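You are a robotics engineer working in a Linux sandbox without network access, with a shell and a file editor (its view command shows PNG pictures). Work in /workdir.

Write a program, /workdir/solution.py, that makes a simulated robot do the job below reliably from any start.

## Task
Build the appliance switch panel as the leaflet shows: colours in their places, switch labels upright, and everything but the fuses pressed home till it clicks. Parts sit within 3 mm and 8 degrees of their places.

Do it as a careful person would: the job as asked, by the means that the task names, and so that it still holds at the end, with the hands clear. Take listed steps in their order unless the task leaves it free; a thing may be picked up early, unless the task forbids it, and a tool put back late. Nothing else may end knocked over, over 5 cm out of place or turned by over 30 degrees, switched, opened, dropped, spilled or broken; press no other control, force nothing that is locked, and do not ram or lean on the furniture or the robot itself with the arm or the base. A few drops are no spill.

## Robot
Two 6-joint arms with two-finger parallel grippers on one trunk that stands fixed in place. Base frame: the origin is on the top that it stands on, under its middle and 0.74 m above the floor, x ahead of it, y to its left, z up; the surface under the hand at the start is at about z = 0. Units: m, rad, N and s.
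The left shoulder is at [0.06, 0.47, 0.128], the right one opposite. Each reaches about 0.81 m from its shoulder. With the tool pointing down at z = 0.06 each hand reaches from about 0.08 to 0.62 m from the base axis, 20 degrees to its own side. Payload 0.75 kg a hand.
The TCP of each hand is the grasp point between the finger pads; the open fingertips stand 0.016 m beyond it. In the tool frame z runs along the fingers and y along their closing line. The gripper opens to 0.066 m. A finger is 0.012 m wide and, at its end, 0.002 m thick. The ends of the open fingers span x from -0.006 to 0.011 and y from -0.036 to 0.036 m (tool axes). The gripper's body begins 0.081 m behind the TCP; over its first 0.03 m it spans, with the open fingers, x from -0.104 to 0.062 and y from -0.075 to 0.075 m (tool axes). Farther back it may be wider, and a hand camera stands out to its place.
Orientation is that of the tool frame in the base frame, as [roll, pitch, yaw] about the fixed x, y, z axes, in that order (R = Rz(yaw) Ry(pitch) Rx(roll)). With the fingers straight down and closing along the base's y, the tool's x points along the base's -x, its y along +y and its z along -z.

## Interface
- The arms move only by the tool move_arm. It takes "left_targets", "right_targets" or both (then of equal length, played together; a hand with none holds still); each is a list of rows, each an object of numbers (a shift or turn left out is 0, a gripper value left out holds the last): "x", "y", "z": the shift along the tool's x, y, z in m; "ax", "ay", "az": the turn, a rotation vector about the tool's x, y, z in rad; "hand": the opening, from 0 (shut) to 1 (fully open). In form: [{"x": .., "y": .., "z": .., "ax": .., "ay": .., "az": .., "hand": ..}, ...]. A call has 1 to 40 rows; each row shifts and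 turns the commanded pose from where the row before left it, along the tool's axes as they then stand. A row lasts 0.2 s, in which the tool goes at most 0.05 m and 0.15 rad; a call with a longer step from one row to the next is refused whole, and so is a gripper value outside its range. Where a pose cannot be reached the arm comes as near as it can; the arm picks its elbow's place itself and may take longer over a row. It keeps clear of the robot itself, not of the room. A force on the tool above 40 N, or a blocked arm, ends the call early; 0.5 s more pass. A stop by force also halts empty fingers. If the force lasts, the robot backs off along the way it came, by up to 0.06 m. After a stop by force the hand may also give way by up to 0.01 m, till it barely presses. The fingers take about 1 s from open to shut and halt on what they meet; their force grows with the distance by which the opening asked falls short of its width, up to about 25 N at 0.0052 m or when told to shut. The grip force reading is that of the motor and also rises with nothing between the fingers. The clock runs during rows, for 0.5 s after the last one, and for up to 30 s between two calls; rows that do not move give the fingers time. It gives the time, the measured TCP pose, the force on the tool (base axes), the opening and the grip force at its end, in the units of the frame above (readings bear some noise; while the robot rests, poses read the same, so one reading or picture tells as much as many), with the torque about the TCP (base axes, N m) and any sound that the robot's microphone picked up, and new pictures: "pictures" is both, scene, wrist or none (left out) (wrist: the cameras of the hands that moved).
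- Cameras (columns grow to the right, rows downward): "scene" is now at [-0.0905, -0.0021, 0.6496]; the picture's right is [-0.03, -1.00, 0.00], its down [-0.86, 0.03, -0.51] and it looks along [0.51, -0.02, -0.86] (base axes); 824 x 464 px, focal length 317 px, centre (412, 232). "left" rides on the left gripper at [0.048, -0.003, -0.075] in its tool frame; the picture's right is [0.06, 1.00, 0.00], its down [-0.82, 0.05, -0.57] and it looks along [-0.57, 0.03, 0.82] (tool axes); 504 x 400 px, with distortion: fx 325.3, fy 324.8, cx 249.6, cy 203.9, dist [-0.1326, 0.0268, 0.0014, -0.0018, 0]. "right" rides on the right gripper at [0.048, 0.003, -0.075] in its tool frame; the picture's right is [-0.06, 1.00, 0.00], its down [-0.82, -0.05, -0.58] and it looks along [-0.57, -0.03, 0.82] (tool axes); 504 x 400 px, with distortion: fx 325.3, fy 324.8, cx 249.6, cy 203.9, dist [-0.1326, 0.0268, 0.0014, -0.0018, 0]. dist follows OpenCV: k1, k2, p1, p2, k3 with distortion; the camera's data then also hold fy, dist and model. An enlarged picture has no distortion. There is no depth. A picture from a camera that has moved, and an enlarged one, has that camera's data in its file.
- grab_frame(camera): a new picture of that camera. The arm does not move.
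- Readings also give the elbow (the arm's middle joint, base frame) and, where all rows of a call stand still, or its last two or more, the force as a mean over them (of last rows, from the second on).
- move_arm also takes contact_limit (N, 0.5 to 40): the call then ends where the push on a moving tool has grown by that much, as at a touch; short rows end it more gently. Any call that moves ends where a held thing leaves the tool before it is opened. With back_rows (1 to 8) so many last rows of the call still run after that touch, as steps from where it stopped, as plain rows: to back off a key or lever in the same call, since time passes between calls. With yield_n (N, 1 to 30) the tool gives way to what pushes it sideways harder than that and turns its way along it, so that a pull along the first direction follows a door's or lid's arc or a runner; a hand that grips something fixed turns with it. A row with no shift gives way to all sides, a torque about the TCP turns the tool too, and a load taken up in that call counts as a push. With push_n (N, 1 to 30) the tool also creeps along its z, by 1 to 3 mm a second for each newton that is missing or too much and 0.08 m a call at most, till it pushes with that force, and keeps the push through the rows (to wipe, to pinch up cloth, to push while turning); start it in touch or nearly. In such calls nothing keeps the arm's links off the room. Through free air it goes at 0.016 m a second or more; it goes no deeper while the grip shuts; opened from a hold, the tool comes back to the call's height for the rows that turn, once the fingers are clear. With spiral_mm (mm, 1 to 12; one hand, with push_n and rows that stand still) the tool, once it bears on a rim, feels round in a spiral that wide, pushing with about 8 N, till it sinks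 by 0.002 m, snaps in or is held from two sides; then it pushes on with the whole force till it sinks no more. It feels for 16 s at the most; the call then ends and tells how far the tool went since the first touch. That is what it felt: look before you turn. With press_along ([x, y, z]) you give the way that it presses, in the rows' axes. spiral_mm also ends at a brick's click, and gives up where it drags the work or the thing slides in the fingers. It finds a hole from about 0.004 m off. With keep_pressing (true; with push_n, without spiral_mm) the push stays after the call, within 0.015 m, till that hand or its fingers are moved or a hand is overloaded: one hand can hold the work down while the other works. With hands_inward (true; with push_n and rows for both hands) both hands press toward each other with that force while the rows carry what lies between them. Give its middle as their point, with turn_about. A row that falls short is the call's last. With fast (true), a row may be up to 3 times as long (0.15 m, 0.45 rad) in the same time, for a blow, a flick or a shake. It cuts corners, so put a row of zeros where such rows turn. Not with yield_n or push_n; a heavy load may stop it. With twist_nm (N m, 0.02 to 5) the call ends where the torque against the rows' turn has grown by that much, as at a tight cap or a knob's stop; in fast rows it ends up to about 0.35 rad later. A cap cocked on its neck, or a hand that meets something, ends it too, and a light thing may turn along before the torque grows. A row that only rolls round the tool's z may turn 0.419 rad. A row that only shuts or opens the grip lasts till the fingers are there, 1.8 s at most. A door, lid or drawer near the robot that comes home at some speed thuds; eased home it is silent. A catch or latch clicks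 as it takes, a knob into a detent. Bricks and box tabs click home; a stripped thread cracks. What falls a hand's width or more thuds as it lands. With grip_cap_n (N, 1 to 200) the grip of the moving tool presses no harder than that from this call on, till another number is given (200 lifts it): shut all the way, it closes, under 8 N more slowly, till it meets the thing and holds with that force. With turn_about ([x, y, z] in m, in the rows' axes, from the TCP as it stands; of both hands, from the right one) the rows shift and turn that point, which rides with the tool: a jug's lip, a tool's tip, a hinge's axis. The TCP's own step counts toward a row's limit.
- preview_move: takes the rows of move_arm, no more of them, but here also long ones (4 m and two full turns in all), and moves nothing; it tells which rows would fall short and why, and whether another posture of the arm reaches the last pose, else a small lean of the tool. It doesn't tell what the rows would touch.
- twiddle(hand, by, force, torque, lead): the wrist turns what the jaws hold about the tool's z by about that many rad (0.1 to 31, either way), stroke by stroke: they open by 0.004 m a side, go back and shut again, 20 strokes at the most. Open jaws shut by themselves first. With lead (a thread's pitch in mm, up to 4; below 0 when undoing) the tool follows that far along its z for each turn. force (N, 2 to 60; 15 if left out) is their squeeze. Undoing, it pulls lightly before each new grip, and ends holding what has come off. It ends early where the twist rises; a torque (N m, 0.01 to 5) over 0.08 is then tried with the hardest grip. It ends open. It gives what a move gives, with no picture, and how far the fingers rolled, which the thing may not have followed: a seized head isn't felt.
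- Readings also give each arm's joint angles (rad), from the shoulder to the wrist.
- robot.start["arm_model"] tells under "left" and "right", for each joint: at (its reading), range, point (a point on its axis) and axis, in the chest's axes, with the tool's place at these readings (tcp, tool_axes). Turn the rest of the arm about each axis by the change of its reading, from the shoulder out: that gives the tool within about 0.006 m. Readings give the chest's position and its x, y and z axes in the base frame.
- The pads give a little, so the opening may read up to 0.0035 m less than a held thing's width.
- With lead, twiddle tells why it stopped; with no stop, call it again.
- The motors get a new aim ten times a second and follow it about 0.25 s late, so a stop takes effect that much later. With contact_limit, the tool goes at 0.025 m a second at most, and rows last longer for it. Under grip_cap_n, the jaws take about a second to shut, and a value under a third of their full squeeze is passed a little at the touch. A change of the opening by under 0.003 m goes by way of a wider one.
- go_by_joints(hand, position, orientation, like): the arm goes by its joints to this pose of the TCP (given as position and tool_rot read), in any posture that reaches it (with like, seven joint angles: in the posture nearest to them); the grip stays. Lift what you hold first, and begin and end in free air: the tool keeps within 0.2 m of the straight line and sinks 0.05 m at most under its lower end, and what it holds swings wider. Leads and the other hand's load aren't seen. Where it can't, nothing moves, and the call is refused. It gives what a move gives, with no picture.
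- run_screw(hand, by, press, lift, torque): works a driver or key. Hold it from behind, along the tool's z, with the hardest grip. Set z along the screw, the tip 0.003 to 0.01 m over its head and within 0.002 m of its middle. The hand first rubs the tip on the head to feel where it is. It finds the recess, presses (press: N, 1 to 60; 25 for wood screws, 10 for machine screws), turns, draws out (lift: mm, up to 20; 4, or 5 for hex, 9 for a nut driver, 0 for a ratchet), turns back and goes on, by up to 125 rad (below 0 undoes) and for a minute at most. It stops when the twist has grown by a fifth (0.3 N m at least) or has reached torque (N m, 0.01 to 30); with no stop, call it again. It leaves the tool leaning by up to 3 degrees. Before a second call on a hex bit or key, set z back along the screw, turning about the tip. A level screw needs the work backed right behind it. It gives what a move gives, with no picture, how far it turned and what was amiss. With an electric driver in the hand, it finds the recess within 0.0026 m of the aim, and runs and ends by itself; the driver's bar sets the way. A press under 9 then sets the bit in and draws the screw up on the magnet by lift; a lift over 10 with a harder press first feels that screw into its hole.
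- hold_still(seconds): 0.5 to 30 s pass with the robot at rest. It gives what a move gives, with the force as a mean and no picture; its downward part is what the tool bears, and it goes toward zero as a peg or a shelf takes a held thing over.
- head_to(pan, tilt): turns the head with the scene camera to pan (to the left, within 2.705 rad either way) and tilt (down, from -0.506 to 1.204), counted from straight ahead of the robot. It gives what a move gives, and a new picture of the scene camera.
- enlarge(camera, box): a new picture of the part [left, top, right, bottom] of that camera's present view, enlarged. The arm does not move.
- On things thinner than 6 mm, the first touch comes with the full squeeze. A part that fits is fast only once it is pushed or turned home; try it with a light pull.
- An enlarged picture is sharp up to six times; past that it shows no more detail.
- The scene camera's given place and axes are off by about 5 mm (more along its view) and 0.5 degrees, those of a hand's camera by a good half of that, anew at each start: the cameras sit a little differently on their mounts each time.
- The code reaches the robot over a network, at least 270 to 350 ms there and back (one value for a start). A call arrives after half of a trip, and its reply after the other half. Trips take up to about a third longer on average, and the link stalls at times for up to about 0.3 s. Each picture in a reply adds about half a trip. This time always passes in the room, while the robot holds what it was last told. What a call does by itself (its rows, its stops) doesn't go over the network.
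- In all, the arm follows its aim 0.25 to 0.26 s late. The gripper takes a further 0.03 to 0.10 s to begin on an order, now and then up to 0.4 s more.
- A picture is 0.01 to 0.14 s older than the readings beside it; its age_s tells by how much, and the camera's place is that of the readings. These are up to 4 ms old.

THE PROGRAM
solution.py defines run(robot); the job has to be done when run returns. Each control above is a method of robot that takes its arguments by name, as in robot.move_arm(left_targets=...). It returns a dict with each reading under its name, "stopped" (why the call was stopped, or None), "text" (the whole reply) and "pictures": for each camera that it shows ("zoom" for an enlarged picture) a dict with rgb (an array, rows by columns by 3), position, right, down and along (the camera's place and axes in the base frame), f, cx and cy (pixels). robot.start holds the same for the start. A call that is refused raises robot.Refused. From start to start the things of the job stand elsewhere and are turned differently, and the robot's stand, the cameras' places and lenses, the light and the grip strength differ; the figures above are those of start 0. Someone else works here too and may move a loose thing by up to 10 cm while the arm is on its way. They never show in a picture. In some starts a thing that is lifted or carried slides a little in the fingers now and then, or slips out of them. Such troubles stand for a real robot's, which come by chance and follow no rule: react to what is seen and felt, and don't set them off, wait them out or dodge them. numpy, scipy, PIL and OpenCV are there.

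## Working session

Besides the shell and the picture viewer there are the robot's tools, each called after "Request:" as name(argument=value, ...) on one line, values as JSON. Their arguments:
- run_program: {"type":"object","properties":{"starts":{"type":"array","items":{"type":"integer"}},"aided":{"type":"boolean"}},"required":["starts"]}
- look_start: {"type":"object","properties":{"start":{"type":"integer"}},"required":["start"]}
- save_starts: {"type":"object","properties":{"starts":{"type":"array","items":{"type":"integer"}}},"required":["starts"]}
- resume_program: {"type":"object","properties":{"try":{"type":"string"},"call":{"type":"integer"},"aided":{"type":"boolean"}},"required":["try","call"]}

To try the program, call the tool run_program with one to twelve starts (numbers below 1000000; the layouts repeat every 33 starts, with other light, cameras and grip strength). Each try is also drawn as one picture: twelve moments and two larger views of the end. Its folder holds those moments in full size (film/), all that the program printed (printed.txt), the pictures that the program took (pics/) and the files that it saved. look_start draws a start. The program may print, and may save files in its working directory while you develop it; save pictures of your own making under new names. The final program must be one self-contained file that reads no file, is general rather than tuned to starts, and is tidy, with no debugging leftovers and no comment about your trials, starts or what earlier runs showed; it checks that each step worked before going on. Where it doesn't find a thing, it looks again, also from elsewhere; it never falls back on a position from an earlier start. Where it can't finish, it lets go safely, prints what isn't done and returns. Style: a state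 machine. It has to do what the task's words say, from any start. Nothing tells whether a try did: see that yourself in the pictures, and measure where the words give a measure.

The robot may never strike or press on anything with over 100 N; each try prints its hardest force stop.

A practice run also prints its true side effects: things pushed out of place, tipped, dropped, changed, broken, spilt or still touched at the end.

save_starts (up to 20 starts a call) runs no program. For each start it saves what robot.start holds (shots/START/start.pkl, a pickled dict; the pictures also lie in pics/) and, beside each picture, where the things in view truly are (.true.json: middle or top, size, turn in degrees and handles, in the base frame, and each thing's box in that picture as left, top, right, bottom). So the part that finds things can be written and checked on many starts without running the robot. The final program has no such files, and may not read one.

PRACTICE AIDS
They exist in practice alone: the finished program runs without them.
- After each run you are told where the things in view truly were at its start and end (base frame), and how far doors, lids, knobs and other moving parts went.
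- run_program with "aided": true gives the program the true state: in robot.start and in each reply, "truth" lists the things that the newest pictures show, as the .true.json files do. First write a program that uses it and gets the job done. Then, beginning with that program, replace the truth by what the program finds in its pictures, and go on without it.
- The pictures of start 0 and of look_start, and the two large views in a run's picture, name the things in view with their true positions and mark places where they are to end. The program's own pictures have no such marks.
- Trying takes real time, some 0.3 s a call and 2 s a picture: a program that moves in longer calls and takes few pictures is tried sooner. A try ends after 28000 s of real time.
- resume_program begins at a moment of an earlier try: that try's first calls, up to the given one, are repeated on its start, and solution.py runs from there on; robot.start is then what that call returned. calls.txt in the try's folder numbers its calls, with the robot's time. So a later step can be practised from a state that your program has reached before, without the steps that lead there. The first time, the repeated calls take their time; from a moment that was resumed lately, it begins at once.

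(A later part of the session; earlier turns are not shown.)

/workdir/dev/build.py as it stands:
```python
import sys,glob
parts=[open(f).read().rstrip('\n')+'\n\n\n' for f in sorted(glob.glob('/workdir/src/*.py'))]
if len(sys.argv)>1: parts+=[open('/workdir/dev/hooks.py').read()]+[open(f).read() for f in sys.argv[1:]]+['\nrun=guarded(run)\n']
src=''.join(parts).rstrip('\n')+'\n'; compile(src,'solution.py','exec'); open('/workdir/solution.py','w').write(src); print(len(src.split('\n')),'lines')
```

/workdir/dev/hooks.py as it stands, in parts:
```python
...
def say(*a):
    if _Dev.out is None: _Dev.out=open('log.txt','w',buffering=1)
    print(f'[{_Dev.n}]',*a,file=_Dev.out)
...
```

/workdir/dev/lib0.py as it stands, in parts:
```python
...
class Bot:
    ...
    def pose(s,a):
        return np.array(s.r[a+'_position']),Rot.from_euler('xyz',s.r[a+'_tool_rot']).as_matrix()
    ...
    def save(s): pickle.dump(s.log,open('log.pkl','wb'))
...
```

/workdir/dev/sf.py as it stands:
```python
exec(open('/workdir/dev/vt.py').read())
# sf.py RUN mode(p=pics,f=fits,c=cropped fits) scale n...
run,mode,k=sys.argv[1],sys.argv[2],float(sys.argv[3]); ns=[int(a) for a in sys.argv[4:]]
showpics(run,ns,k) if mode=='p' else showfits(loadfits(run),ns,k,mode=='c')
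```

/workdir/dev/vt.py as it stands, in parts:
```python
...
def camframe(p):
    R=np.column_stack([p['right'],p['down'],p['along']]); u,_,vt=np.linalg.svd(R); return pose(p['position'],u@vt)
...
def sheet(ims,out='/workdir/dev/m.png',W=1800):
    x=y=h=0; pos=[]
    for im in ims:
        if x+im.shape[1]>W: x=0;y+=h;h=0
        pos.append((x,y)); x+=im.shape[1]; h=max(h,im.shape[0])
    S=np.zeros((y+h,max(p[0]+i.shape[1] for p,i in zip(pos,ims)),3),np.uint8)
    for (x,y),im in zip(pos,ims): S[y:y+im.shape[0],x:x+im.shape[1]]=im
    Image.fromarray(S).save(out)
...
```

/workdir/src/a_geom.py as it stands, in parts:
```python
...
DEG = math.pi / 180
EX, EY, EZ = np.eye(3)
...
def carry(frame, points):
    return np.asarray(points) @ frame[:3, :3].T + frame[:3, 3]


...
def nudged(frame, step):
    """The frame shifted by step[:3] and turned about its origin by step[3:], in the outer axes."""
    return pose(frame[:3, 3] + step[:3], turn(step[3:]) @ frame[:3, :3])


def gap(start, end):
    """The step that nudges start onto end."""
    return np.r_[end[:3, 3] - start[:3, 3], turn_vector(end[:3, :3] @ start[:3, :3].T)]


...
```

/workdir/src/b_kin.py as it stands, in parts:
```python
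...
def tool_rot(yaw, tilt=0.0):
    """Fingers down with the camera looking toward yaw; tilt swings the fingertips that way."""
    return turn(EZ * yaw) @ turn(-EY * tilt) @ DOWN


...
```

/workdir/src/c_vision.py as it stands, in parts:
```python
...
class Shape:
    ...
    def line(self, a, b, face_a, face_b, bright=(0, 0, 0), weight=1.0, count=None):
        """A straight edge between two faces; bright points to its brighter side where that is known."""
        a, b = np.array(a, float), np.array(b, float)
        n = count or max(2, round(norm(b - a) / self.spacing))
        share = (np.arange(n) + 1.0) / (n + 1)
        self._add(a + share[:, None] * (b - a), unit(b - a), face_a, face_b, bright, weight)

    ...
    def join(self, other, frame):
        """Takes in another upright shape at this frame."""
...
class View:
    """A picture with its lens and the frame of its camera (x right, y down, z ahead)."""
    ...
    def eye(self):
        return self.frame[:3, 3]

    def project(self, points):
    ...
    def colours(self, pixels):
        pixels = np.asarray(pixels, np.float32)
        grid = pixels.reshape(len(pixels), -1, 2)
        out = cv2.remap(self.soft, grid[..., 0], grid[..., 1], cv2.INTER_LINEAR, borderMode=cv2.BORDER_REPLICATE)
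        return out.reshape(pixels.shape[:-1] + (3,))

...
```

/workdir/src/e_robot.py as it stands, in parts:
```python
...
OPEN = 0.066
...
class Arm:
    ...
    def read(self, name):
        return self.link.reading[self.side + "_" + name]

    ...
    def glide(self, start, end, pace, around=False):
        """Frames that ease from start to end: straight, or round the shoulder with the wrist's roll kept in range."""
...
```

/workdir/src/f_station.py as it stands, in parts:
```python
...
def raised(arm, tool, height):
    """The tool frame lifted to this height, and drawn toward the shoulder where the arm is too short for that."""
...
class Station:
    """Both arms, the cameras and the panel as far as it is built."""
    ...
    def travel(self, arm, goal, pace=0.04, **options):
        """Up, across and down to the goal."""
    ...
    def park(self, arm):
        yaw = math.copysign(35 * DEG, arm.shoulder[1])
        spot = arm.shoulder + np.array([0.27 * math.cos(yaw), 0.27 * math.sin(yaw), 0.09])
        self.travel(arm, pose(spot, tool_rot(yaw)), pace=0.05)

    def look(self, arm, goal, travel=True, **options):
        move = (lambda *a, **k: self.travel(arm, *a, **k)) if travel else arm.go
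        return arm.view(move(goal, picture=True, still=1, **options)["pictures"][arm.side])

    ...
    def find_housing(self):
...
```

View /workdir/dev/m.png

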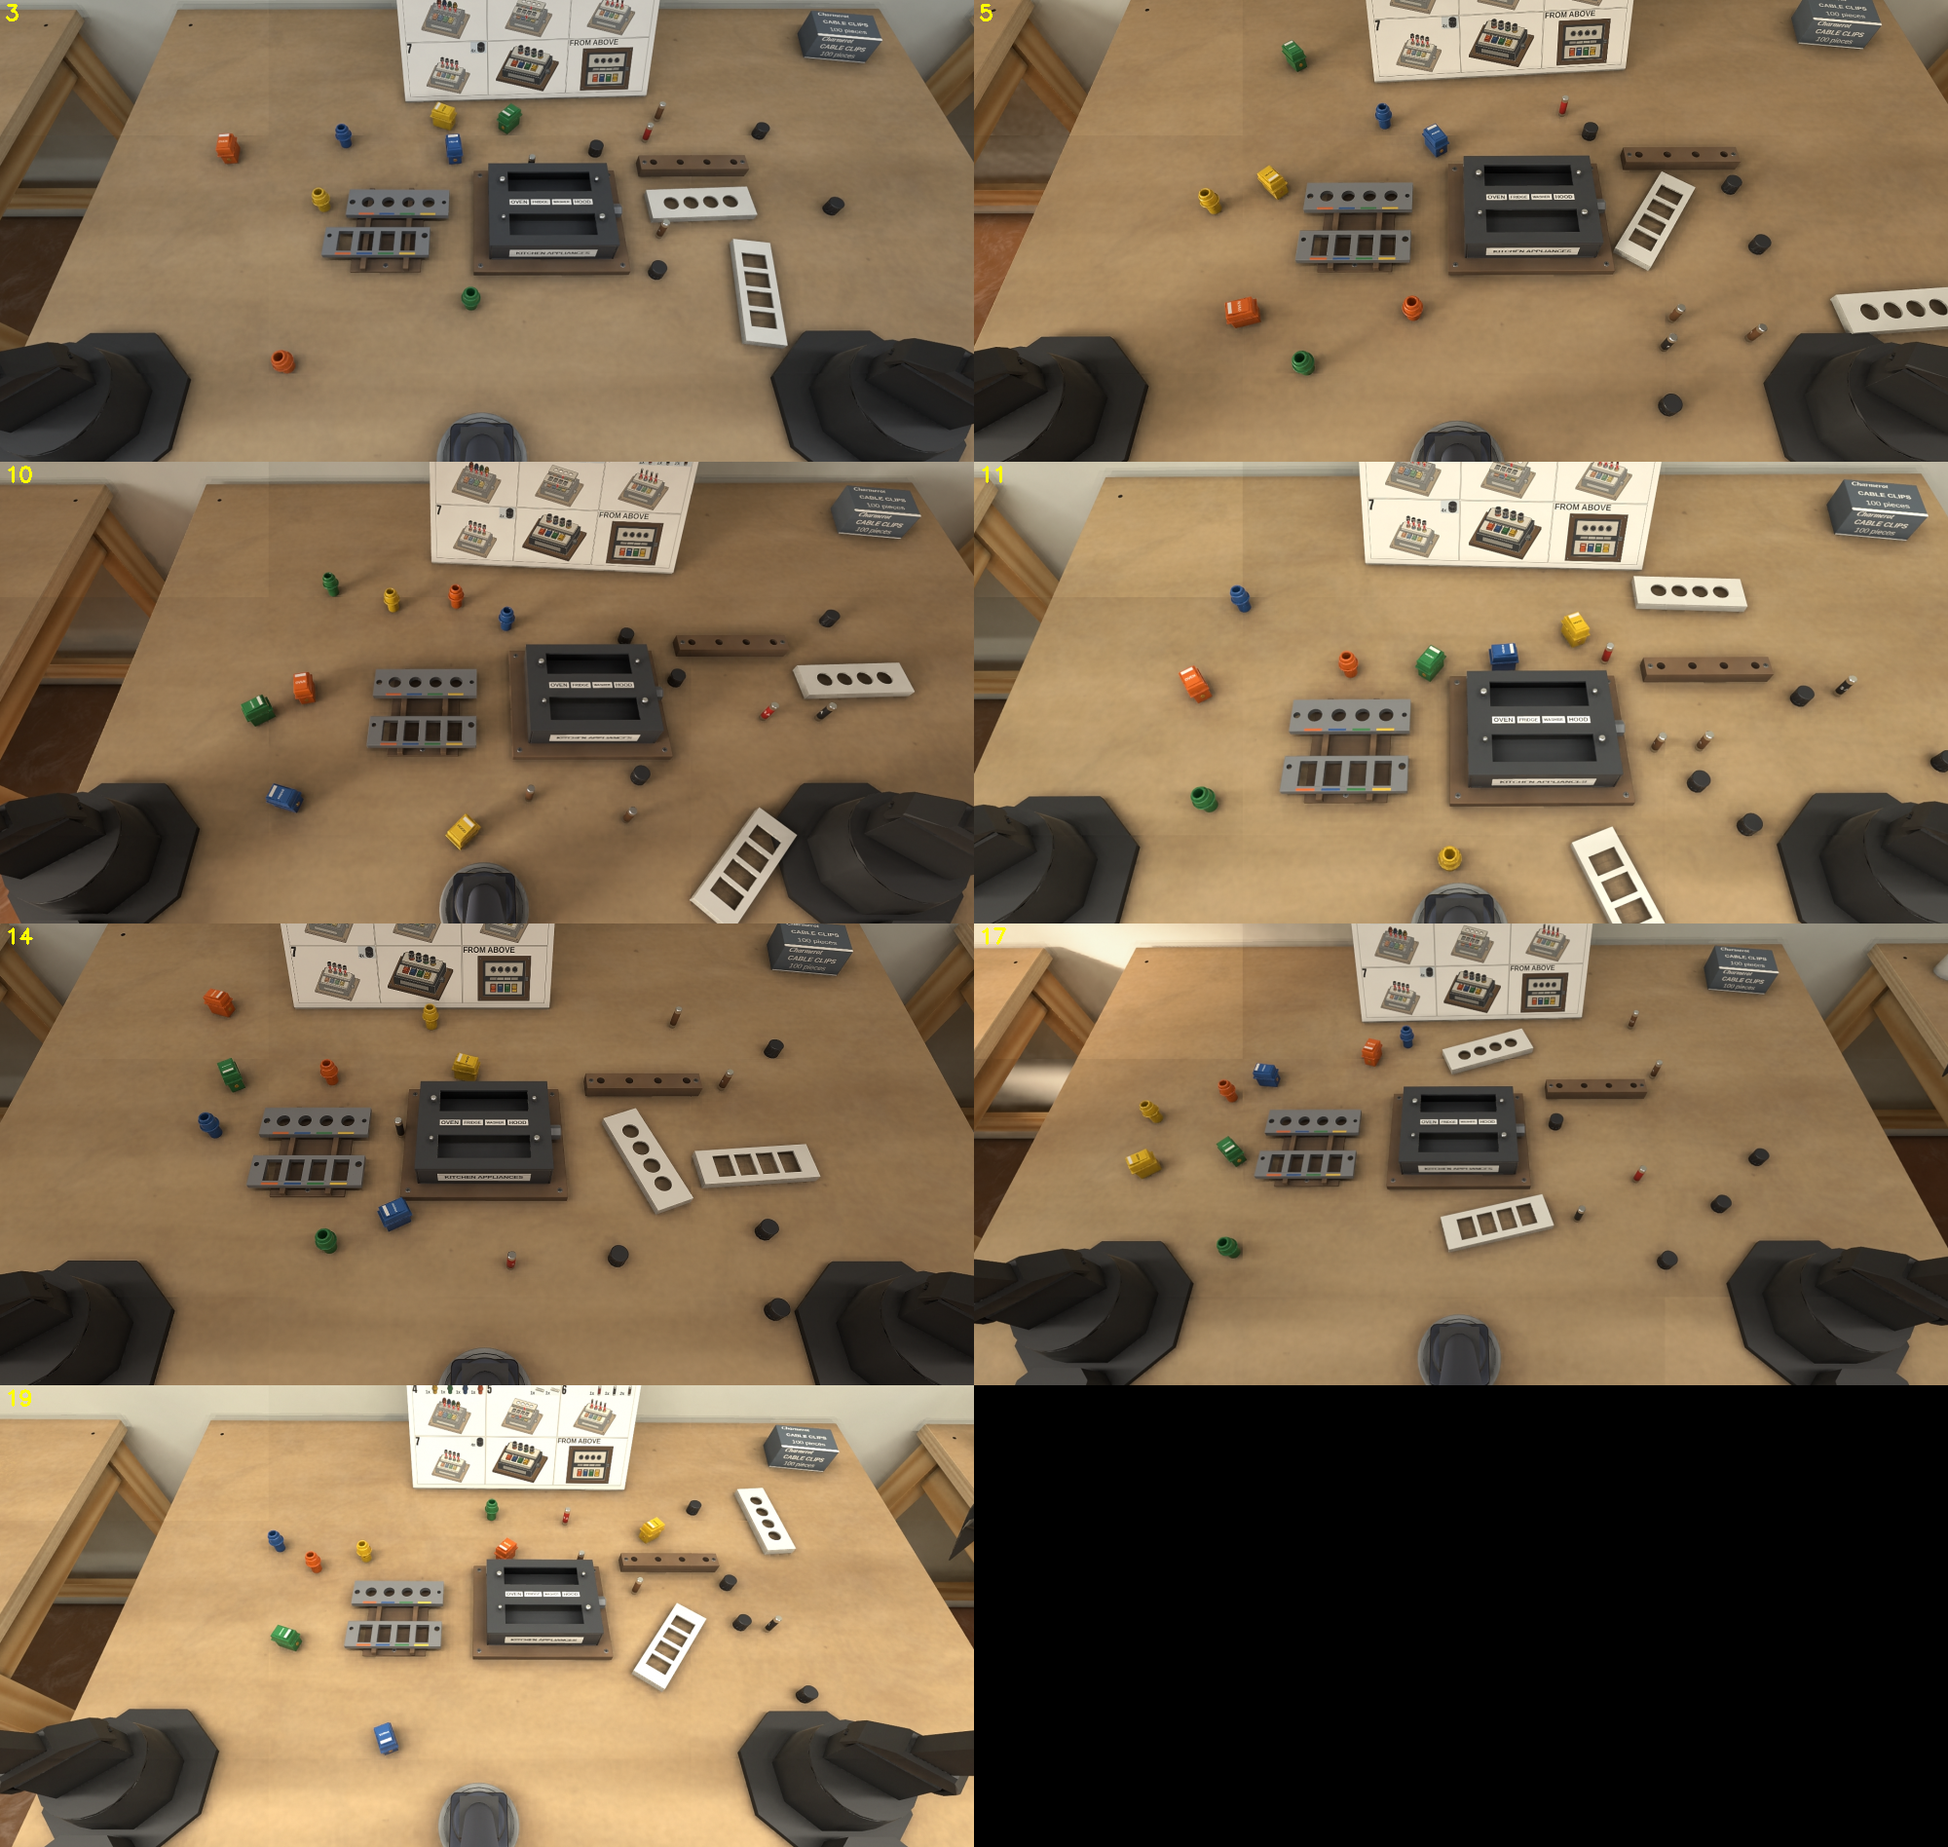

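```bash
cd /workdir; cat > dev/tr.py <<'E'
import json,numpy as np
for s in range(20):
    T=json.load(open(f'/workdir/shots/{s}/pics/000_scene.true.json'))['things']
    y=[t for t in T if 'yoke' in t['name']]
    H=None
    if len(y)==2: H=np.mean([t['centre'][:2] for t in y],0)+(0.015,-0.235)
    out=[]
    for t in T:
        if 'yoke' in t['name']: 
            if t['tilt'] or abs(t['foot_top_z'][0]-.014)>.001: out.append(('Y',t))
            continue
        c=np.array(t['centre'][:2])
        d=np.abs(c-H)-(0.071,0.088) if H is not None else None
        near=d is not None and max(d)<0.035
        if t['tilt'] or abs(t['foot_top_z'][0])>.0005 or near: out.append((t['name'],np.round((c-H)*1e3),t['foot_top_z'][0],t['tilt']))
    print(s,np.round(H,3) if H is not None else None,len(T),out)
E
python3 dev/tr.py; python3 - <<'E'
from PIL import Image
import numpy as np
def big(s):
    d=f'/workdir/runs/009_start{s}'
    T=[np.array(Image.open(f'{d}/p{n:04d}_zoom.png').convert('RGB')) for n in range(6,15)]
    return np.vstack([np.hstack(T[3*i:3*i+3]) for i in range(3)])
a=big(10)[830:1130,1580:1930]; b=big(10)[480:780,1400:1750]; c=big(14)[470:770,950:1300]; d=big(19)[400:700,1200:1550]
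im=np.hstack([a,b,c,d]); im=(255*(im/255.)**.7).astype(np.uint8)
Image.fromarray(im).resize((2000,429),Image.BICUBIC).save('/workdir/dev/m.png')
E
```

```text
0 [0.34 0.  ] 16 [('brown fuse', array([ -11., -119.]), 0.0, 0), ('orange oven switch', array([-101.,  101.]), 0.0, 0)]
1 [ 0.34 -0.1 ] 16 []
2 [0.34  0.055] 16 []
3 [ 0.344 -0.1  ] 16 [('black fuse', array([92., 20.]), 0.0, 0)]
4 [ 0.231 -0.05 ] 16 []
5 [ 0.34 -0.1 ] 16 []
6 [ 0.29 -0.1 ] 16 []
7 [0.34 0.  ] 16 []
8 [ 0.34 -0.1 ] 16 [('brown fuse', array([  -4., -118.]), 0.0, 0), ('red fuse', array([ 99., -47.]), 0.0, 0)]
9 [ 0.34 -0.05] 16 []
10 [ 0.29 -0.15] 16 []
11 [ 0.24 -0.1 ] 16 []
12 [0.34 0.  ] 16 [('fuse cap', array([ -16., -122.]), 0.0, 0)]
13 [0.24 0.  ] 16 [('brown fuse', array([103.,  -3.]), 0.0, 0), ('fuse cap', array([-102., -105.]), 0.0, 0)]
14 [0.34 0.  ] 16 [('black fuse', array([ 15., 117.]), 0.0, 0)]
15 [ 0.29 -0.05] 16 [('brown fuse', array([  50., -121.]), 0.0, 0)]
16 [ 0.34 -0.1 ] 16 [('black fuse', array([100., -77.]), 0.0, 0)]
17 [0.34 0.  ] 16 []
18 [0.34 0.  ] 16 [('brown fuse', array([-98., -30.]), 0.0, 0)]
19 [ 0.34 -0.1 ] 16 [('brown fuse', array([ 99., -76.]), 0.0, 0)]
```

View /workdir/dev/m.png

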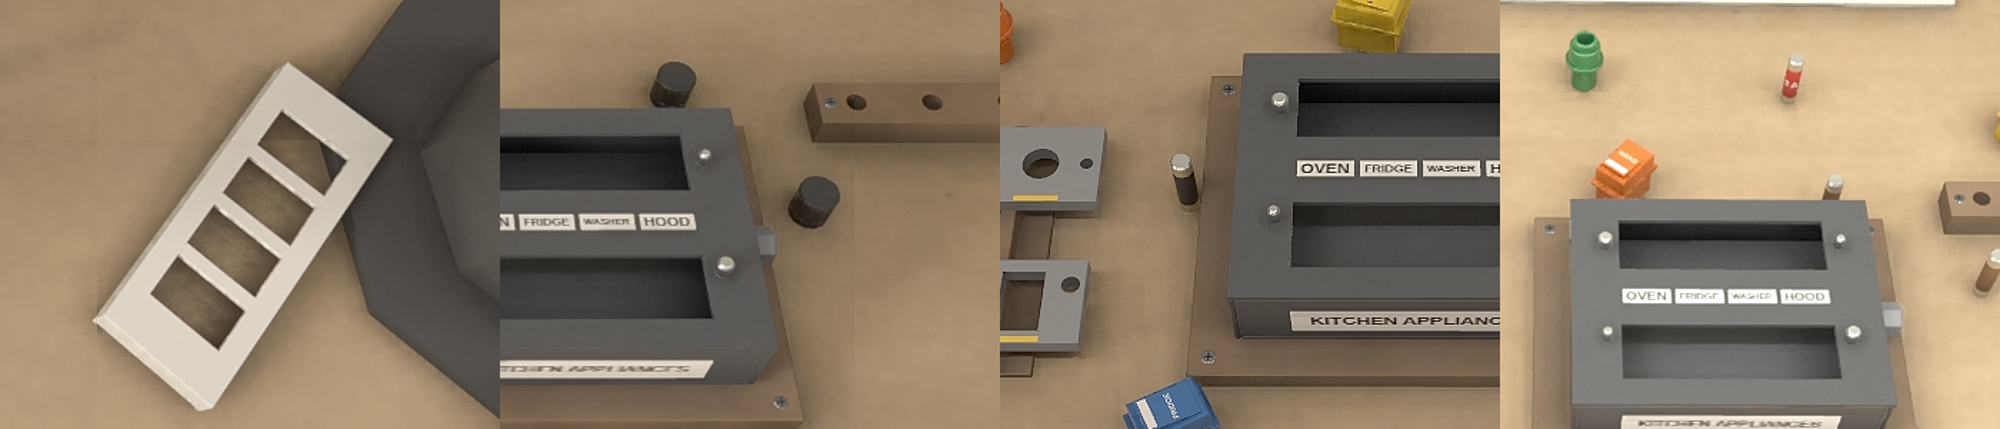

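```bash
cd /workdir; cat >> dev/vt.py <<'E'

def bigview(s,run='009'):
    d=f'/workdir/runs/{run}_start{s}'; L=pickle.load(open(d+'/log.pkl','rb')); st=pickle.load(open(d+'/cal.pkl','rb'))
    T=[np.array(Image.open(f'{d}/p{n:04d}_zoom.png').convert('RGB')) for n in range(6,15)]
    p=dict(L[9]['pics']['zoom']); p['rgb']=np.vstack([np.hstack(T[3*i:3*i+3]) for i in range(3)]); p['cx']+=824; p['cy']+=464
    return View(p,camframe(p)@nudged(np.eye(4),st[42:48])), nudged(np.eye(4),st[36:42])
def things(s): return json.load(open(f'/workdir/shots/{s}/pics/000_scene.true.json'))['things']
SURVEYS=(1,3,5,10,11,14,17,19)
E
cat > dev/c1.py <<'E'
exec(open('/workdir/dev/vt.py').read())
S={}
for s in SURVEYS:
    v,H=bigview(s)
    g=np.array([(x,y,0) for x in np.arange(.1,.6,.01) for y in np.arange(-.5,.5,.01)]); c=v.colours(v.project(g)); tab=np.median(c,0)
    f=lambda c:(lambda l:np.stack([l[...,0]-l[...,1],l[...,2]-l[...,1],l[...,1]],-1))(np.log(c+6)-np.log(tab+6))
    print(s,tab,'table pct',np.percentile(f(c),[20,80],axis=0).ravel())
    for t in things(s):
        n=t['name']; c=np.array(t['centre']); 
        if n.endswith('fuse'):
            S.setdefault('fusetop',[]).append(f(v.colours(v.project(c+EZ*.019)))[0]); S.setdefault(n,[]).append(np.median(f(v.colours(v.project([c+EZ*z for z in np.linspace(-.004,.008,9)]))),0))
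        elif 'cover' in n or 'yoke' in n: S.setdefault(n.split()[-1],[]).append(f(v.colours(v.project([c[0],c[1],t['foot_top_z'][1]])))[0])
        else:
            P=v.project(c)+np.array([(a,b) for a in range(-7,8,2) for b in range(-7,8,2)]); S.setdefault(n.split()[0] if 'cap' not in n else 'cap',[]).append(np.median(f(v.colours(P)),0))
    for n,p in (('rack',(.10,-.235,-.032)),('deck',(0,.075,0)),('plate',(-.082,0,-.041))): S.setdefault(n,[]).append(f(v.colours(v.project(carry(H,p))))[0])
for k,a in S.items(): a=np.array(a); print(k,len(a),np.percentile(a,[5,50,95],axis=0).T.round(2).tolist())
E
python3 dev/c1.py
```

```text
1 [133.342 107.546  74.936] table pct [-0.029 -0.036 -0.278  0.009  0.028  0.337]
3 [144.763 121.036  91.634] table pct [-0.02  -0.01  -0.296  0.002  0.052  0.067]
5 [152.702 121.788  84.913] table pct [-0.021 -0.008 -0.303  0.002  0.032  0.08 ]
10 [133.823 104.408  72.676] table pct [-0.026 -0.012 -0.278  0.004  0.037  0.082]
11 [177.805 146.705 102.987] table pct [-0.071 -0.01  -0.246  0.007  0.14   0.061]
14 [138.167 108.842  75.305] table pct [-0.02  -0.011 -0.26   0.007  0.041  0.065]
17 [149.216 120.481  84.644] table pct [-0.024 -0.007 -0.277  0.007  0.063  0.069]
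19 [212.999 173.248 121.957] table pct [-0.017 -0.008 -0.234  0.005  0.031  0.055]
fusetop 32 [[-0.17, -0.03, 0.0], [-0.02, 0.04, 0.21], [-0.22, -0.01, 0.23]]
brown fuse 16 [[-0.03, 0.07, 0.18], [-0.1, -0.06, 0.05], [-0.83, -0.47, -0.03]]
black fuse 8 [[-0.19, -0.08, -0.01], [0.01, 0.17, 0.27], [-1.23, -0.4, 0.09]]
red fuse 8 [[-0.04, 0.74, 1.05], [0.01, 0.07, 0.11], [-1.3, -0.86, -0.07]]
yoke 16 [[-0.2, -0.18, 0.01], [0.01, 0.28, 0.29], [-1.09, -0.05, -0.03]]
cover 16 [[-0.17, -0.09, -0.0], [0.02, 0.15, 0.23], [-0.77, -0.09, 0.47]]
orange 16 [[0.16, 0.58, 0.62], [-0.7, -0.55, -0.08], [-0.6, -0.44, -0.2]]
cap 16 [[-0.17, -0.12, -0.02], [0.04, 0.22, 0.28], [-1.22, -0.9, -0.21]]
blue 16 [[-0.7, -0.61, -0.33], [0.49, 0.73, 0.74], [-0.83, -0.61, -0.22]]
green 16 [[-0.96, -0.83, -0.49], [-0.33, -0.25, -0.09], [-0.75, -0.28, -0.1]]
rack 8 [[0.02, 0.04, 0.05], [0.02, 0.03, 0.04], [-0.44, -0.36, -0.33]]
deck 8 [[-0.21, -0.2, -0.19], [0.29, 0.3, 0.31], [-0.58, -0.57, -0.53]]
plate 8 [[0.0, 0.01, 0.03], [0.04, 0.07, 0.08], [-0.49, -0.45, -0.42]]
```

```bash
cd /workdir; cat > dev/c2.py <<'E'
exec(open('/workdir/dev/vt.py').read())
ims=[]
for s in (5,11):
    v,H=bigview(s); im=v.rgb.copy()
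    for t in things(s):
        c=np.array(t['centre']); a,b=v.project([[c[0],c[1],t['foot_top_z'][0]],[c[0],c[1],t['foot_top_z'][1]]]).round().astype(int)
        cv2.line(im,tuple(a),tuple(b),(0,255,255),1); cv2.circle(im,tuple(b),2,(255,0,255),-1)
    ims.append(im[300:1000,500:2300])
sheet(ims,W=1800)
E
python3 dev/c2.py
```

```text
(no output)
```

View /workdir/dev/m.png

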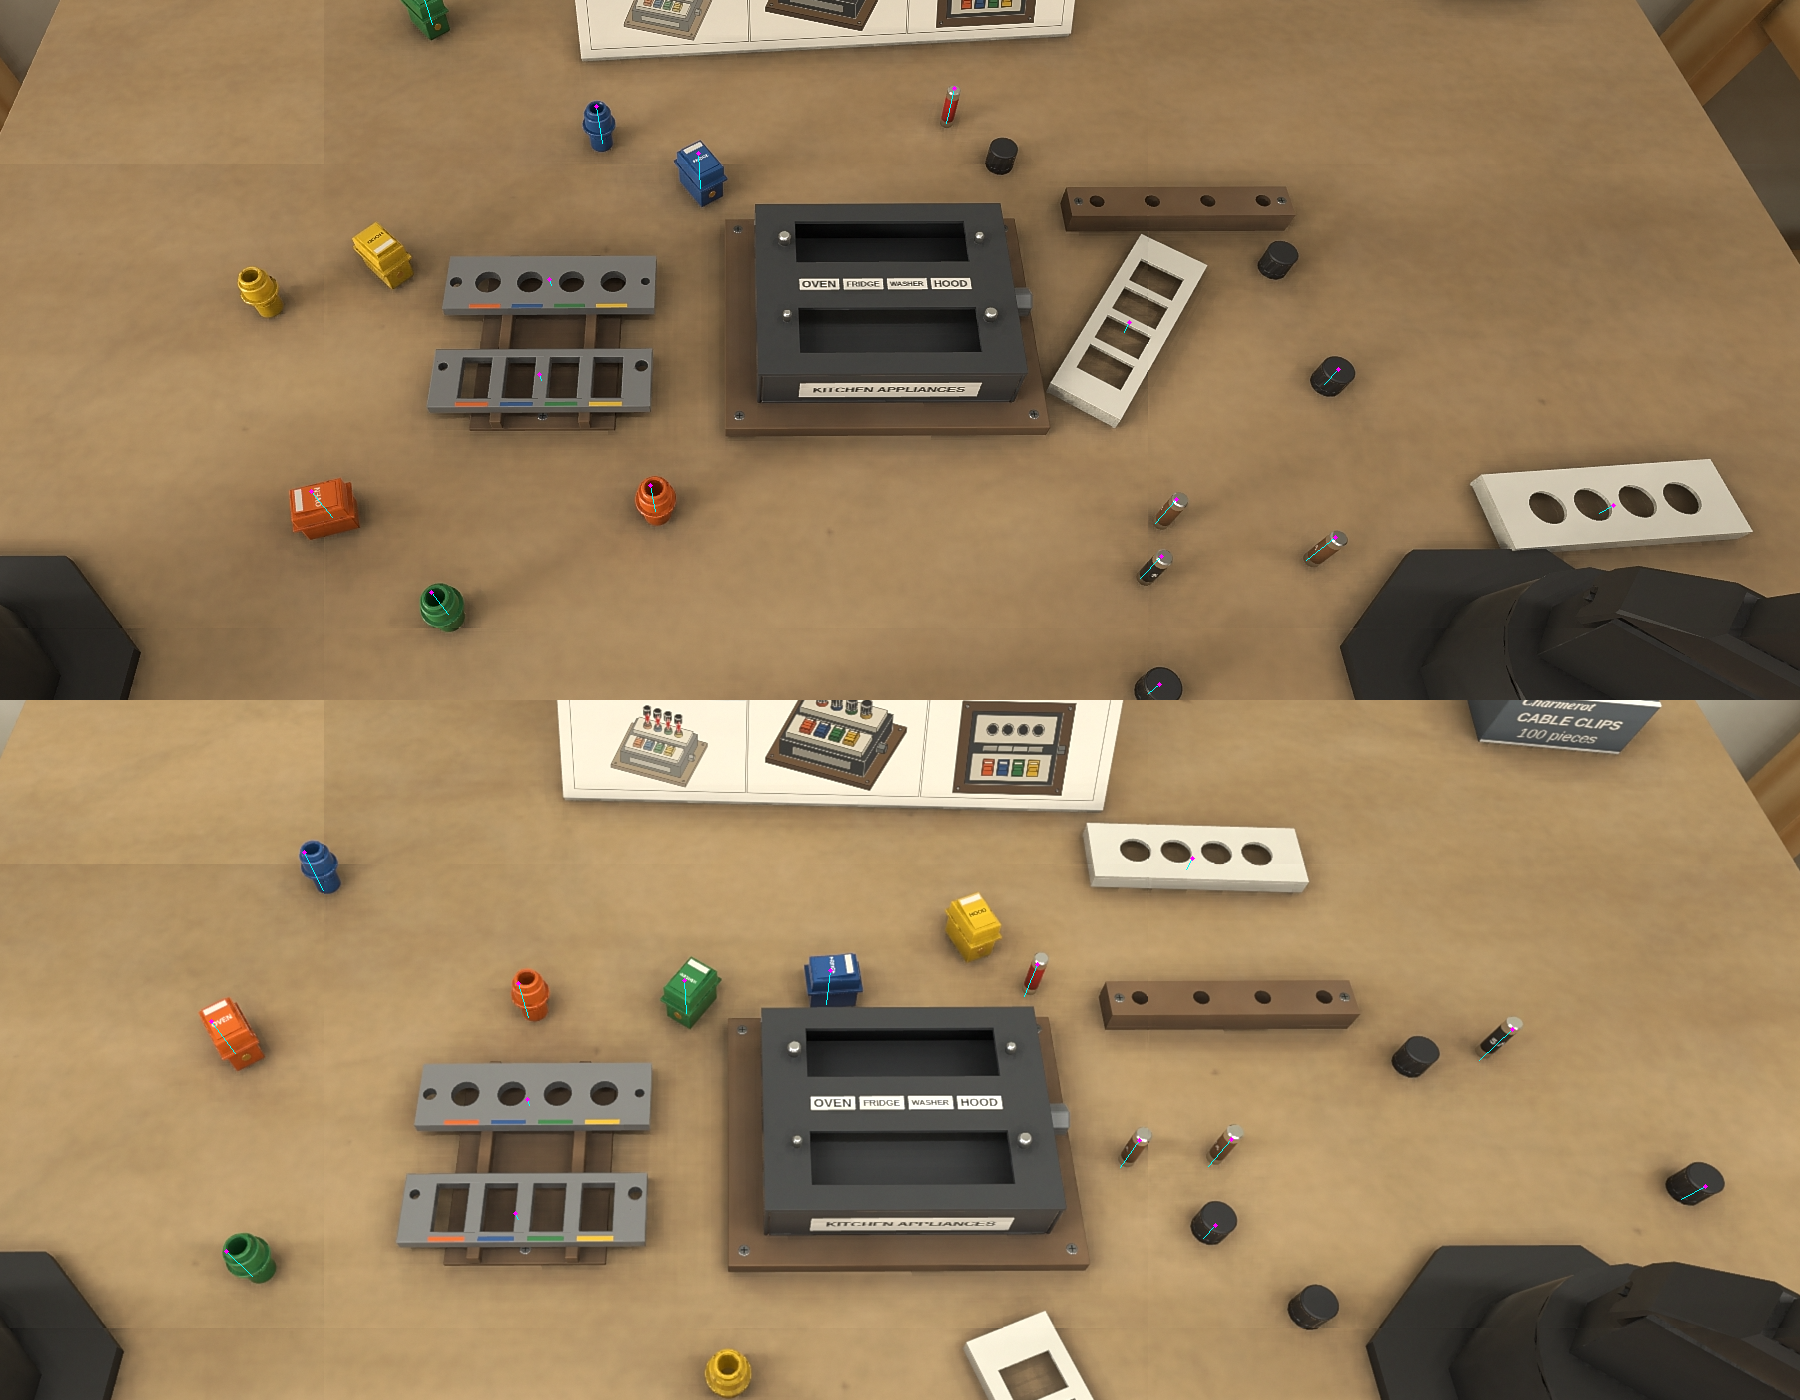

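```bash
cd /workdir; ls runs/009_start10/film; python3 - <<'E'
from PIL import Image
import glob
im=Image.open('/workdir/runs/009_start10/film.png'); print(im.size)
w,h=im.size; im.crop((0,int(h*.55),w,h)).save('/workdir/dev/m.png')
E
python3 - <<'E'
import pickle,numpy as np
s=pickle.load(open('/workdir/shots/10/start.pkl','rb'))
print(s['arm_model']['right']['range']); print([k for k in s])
E
```

```text
00_0s.png
01_0s.png
02_6s.png
03_6s.png
04_6s.png
05_12s.png
06_12s.png
07_16s.png
08_16s.png
09_16s.png
10_20s.png
11_20s.png
(1280, 1000)
[[-3.05433, 3.05433], [-1.81514, 1.22173], [0.0, 0.0], [0.03491, 3.10669], [-3.05433, 3.05433], [-1.8326, 2.19911], [-3.05433, 3.05433]]
['stopped', 'text', 'time', 'left_position', 'left_tool_rot', 'left_contact_force', 'left_moment', 'left_grip_width', 'left_grip_force', 'left_joint angles', 'left_elbow', 'right_position', 'right_tool_rot', 'right_contact_force', 'right_moment', 'right_grip_width', 'right_grip_force', 'right_joint angles', 'right_elbow', 'chest position', 'chest axes', 'head pan, tilt', 'pictures', 'arm_model']
```

View /workdir/dev/m.png

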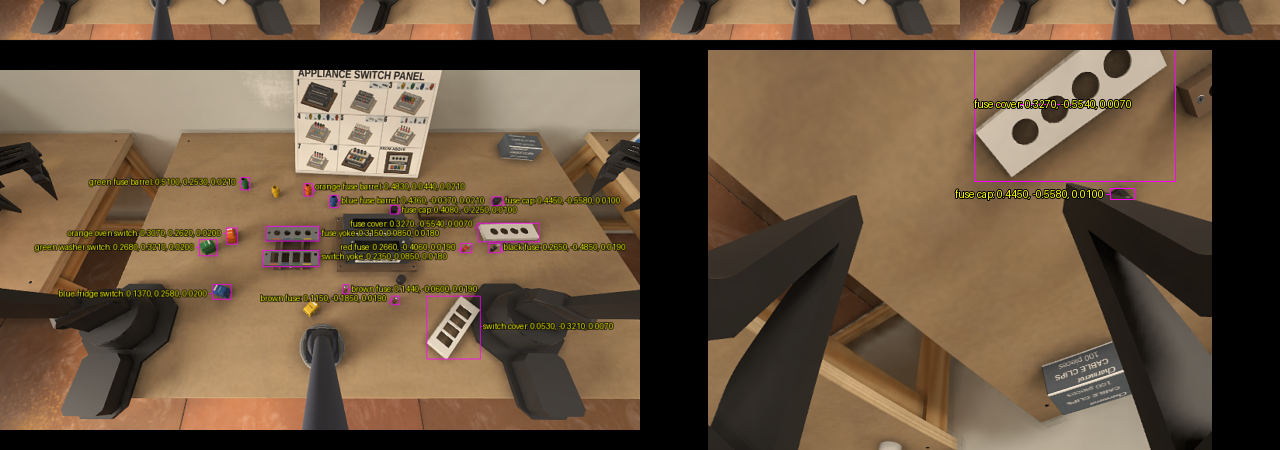

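```bash
cd /workdir; cat > dev/x4.py <<'E'
def rows_to(arm,frames):
    rows=[];a=arm.aim
    for f in frames:
        s=gap(a,f); l=np.kron(np.eye(2),a[:3,:3].T)@s; rows.append(dict(zip(("x","y","z","ax","ay","az"),map(float,l)))); a=f
    return rows
def run(robot):
    st=Station(robot); L,R=st.arms['left'],st.arms['right']
    st.park(L); st.park(R); st.find_housing()
    st.look(L,pose((.14,.22,.2),tool_rot(-115*DEG,45*DEG)))
    st.look(L,pose((.2,.2,.2),tool_rot(-130*DEG,30*DEG)))
    st.look(L,pose((.5,.25,.2),tool_rot(-75*DEG,45*DEG)))
    st.look(L,pose((.35,.25,.2),tool_rot(-60*DEG,45*DEG)))
    st.look(L,pose((.25,.05,.2),tool_rot(-110*DEG,35*DEG)))
    for yaw in (0,90):
        st.travel(R,pose((.25,-.2,.2),tool_rot(yaw*DEG)),hand=.03)
        st.look(L,pose((.25,.08,.22),tool_rot(-90*DEG,60*DEG)),travel=False)
    st.park(L)
    st.travel(R,pose((.15,-.25,.16),tool_rot(90*DEG)),hand=OPEN)
    first=True
    def prev(T):
        nonlocal first
        fr=R.glide(R.aim,raised(R,T,.16),.2,around=True)[1::3]+[raised(R,T,.16),T]
        r=robot.preview_move(right_targets=rows_to(R,fr))
        return r
    seen=set()
    def probe(tag,Ts):
        out=[]
        for k,T in Ts:
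            r=prev(T); t=r['text']
            import re
            key=re.sub(r'[-0-9.]+','#',t)
            if key not in seen: seen.add(key); say('NEW',repr(t)[:500],{k:v for k,v in r.items() if k!='text'})
            out.append(f"{k}:{'B' if 'body' in t or 'itself' in t else 'S' if 'short' in t or 'out of' in t else 'ok'}")
        say(tag,' '.join(out))
    for rel in (0,90,175):
        for tilt in (-25,0,25):
            probe(f'base rel {rel} tilt {tilt}',[(r,pose(R.shoulder*(1,1,0)+(0,r/1e3,.022),tool_rot((90-rel)*DEG,tilt*DEG))) for r in (110,130,150,170,190,210,240)])
    for yaw in (90,180,0):
        probe(f'mast yaw {yaw}',[(x,pose((x/1e3,0,.04),tool_rot(yaw*DEG))) for x in (40,60,80,100,120,150)])
E
python3 dev/build.py dev/x4.py
```

```text
1005 lines
```

Request:
run_program(starts=[10])

```text
start 10: the program ran to its end; ended at 95 s after 98 calls; force stops 0; side effects: none; picture: runs/010_start10/film.png
truly, at the start (base frame, m): brown fuse middle [0.144, -0.06, 0.019], turned 72.0 degrees; black fuse middle [0.265, -0.485, 0.019], turned 150.0 degrees; brown fuse middle [0.115, -0.185, 0.019], turned 124.0 degrees; red fuse middle [0.266, -0.406, 0.019], turned -136.0 degrees; fuse yoke middle [0.315, 0.085, 0.018], turned -90.0 degrees; fuse cover middle [0.327, -0.554, 0.007], turned -88.0 degrees; switch yoke middle [0.235, 0.085, 0.018], turned -90.0 degrees; switch cover middle [0.053, -0.321, 0.007], turned 136.0 degrees; orange oven switch middle [0.307, 0.262, 0.02], turned -79.0 degrees; orange fuse barrel middle [0.483, 0.044, 0.021], turned -177.0 degrees; fuse cap middle [0.408, -0.225, 0.01], turned -155.0 degrees; blue fridge switch middle [0.137, 0.258, 0.02], turned -16.0 degrees; blue fuse barrel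 middle [0.436, -0.037, 0.021], turned 169.0 degrees; fuse cap middle [0.445, -0.558, 0.01], turned -153.0 degrees; green washer switch middle [0.268, 0.321, 0.02], turned -148.0 degrees; green fuse barrel middle [0.51, 0.253, 0.021], turned -8.0 degrees
truly, at the end (base frame, m): brown fuse middle [0.144, -0.06, 0.019], turned 72.0 degrees; black fuse middle [0.265, -0.485, 0.019], turned 150.0 degrees; brown fuse middle [0.115, -0.185, 0.019], turned 124.0 degrees; red fuse middle [0.266, -0.406, 0.019], turned -136.0 degrees; fuse yoke middle [0.315, 0.085, 0.018], turned -90.0 degrees; fuse cover middle [0.327, -0.554, 0.007], turned -88.0 degrees; switch yoke middle [0.235, 0.085, 0.018], turned -90.0 degrees; switch cover middle [0.053, -0.321, 0.007], turned 136.0 degrees; orange oven switch middle [0.307, 0.262, 0.02], turned -79.0 degrees; orange fuse barrel middle [0.483, 0.044, 0.021], turned -177.0 degrees; fuse cap middle [0.408, -0.225, 0.01], turned -155.0 degrees; blue fridge switch middle [0.137, 0.258, 0.02], turned -16.0 degrees; blue fuse barrel middle [0.436, -0.037, 0.021], turned 169.0 degrees; fuse cap middle [0.445, -0.558, 0.01], turned -153.0 degrees; green washer switch middle [0.268, 0.321, 0.02], turned -148.0 degrees; green fuse barrel middle [0.51, 0.253, 0.021], turned -8.0 degrees
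```

```bash
cd /workdir; cut -c1-700 runs/010_start10/log.txt; ls runs/010_start10/p*png; python3 dev/sf.py 010 p 1 $(ls runs/010_start10/p*left.png | sed 's/.*p0*\([0-9]*\)_.*/\1/')
```

```text
[17] NEW "right hand would fall short: row 4 (row 4: the arm would meet the robot's body; short by 0.088 m and 0.0 rad; no clear posture reaches the last pose from here)" {'stopped': None, 'right hand would fall short': "row 4 (row 4: the arm would meet the robot's body; short by 0.088 m and 0.0 rad; no clear posture reaches the last pose from here)", 'pictures': {}}
[17] NEW 'every row is in reach' {'stopped': None, 'every row is in reach': '', 'pictures': {}}
[17] base rel 0 tilt -25 110:B 130:ok 150:ok 170:ok 190:ok 210:ok 240:ok
[17] NEW "right hand would fall short: row 3 (row 3: the arm would meet the robot's body; short by 0.033 m and 0.0 rad; no clear posture reaches the last pose from here; it does with the tool turned by [-0.192, -0.192, 0.0] rad about the base axes)" {'stopped': None, 'right hand would fall short': "row 3 (row 3: the arm would meet the robot's body; short by 0.033 m and 0.0 rad; no clear posture reaches the last pose from here; it does with the tool turned by [-0.192, -0.192, 0.0] rad about the base axes)", 'pictures': {}}
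[17] base rel 0 tilt 0 110:B 130:B 150:ok 170:ok 190:ok 210:ok 240:ok
[17] base rel 0 tilt 25 110:B 130:B 150:B 170:B 190:B 210:ok 240:ok
[17] base rel 90 tilt -25 110:B 130:B 150:B 170:ok 190:ok 210:ok 240:ok
[17] base rel 90 tilt 0 110:B 130:B 150:B 170:ok 190:ok 210:ok 240:ok
[17] base rel 90 tilt 25 110:B 130:B 150:B 170:B 190:ok 210:ok 240:ok
[17] base rel 175 tilt -25 110:B 130:B 150:B 170:B 190:B 210:B 240:B
[17] base rel 175 tilt 0 110:B 130:B 150:B 170:ok 190:ok 210:ok 240:ok
[17] NEW 'right hand would fall short: row 15, 16, 17 (row 15: joint 6 at its end (1 is at the shoulder); short by 0.003 m and 0.052 rad; no clear posture reaches the last pose from here)' {'stopped': None, 'right hand would fall short': 'row 15, 16, 17 (row 15: joint 6 at its end (1 is at the shoulder); short by 0.003 m and 0.052 rad; no clear posture reaches the last pose from here)', 'pictures': {}}
[17] NEW 'right hand would fall short: row 17 (row 17: joint 6 at its end (1 is at the shoulder); short by 0.114 m and 0.017 rad; no clear posture reaches the last pose from here; it does with the tool turned by [-0.017, 0.244, -0.105] rad about the base axes)' {'stopped': None, 'right hand would fall short': 'row 17 (row 17: joint 6 at its end (1 is at the shoulder); short by 0.114 m and 0.017 rad; no clear posture reaches the last pose from here; it does with the tool turned by [-0.017, 0.244, -0.105] rad about the base axes)', 'pictures': {}}
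[17] base rel 175 tilt 25 110:S 130:S 150:S 170:S 190:S 210:S 240:S
[17] NEW "right hand would fall short: row 2, 3 (row 2: the arm would meet the robot's body; short by 0.017 m and 0.0 rad; no clear posture reaches the last pose from here)" {'stopped': None, 'right hand would fall short': "row 2, 3 (row 2: the arm would meet the robot's body; short by 0.017 m and 0.0 rad; no clear posture reaches the last pose from here)", 'pictures': {}}
[17] mast yaw 90 40:B 60:B 80:B 100:ok 120:ok 150:ok
[17] NEW "right hand would fall short: row 6, 7, 8, 9 (row 6: the arm would meet the robot's body; short by 0.02 m and 0.105 rad; no clear posture reaches the last pose from here)" {'stopped': None, 'right hand would fall short': "row 6, 7, 8, 9 (row 6: the arm would meet the robot's body; short by 0.02 m and 0.105 rad; no clear posture reaches the last pose from here)", 'pictures': {}}
[17] NEW "right hand would fall short: row 7, 8, 9 (row 7: the arm would meet the robot's body; short by 0.017 m and 0.087 rad; no clear posture reaches the last pose from here; it does with the tool turned by [0.524, 0.0, 0.0] rad about the base axes)" {'stopped': None, 'right hand would fall short': "row 7, 8, 9 (row 7: the arm would meet the robot's body; short by 0.017 m and 0.087 rad; no clear posture reaches the last pose from here; it does with the tool turned by [0.524, 0.0, 0.0] rad about the base axes)", 'pictures': {}}
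[17] mast yaw 180 40:B 60:B 80:B 100:B 120:ok 150:ok
[17] mast yaw 0 40:B 60:B 80:ok 100:ok 120:ok 150:ok
runs/010_start10/p0003_scene.png
runs/010_start10/p0004_zoom.png
runs/010_start10/p0006_left.png
runs/010_start10/p0007_left.png
runs/010_start10/p0008_left.png
runs/010_start10/p0009_left.png
runs/010_start10/p0010_left.png
runs/010_start10/p0012_left.png
runs/010_start10/p0014_left.png
```

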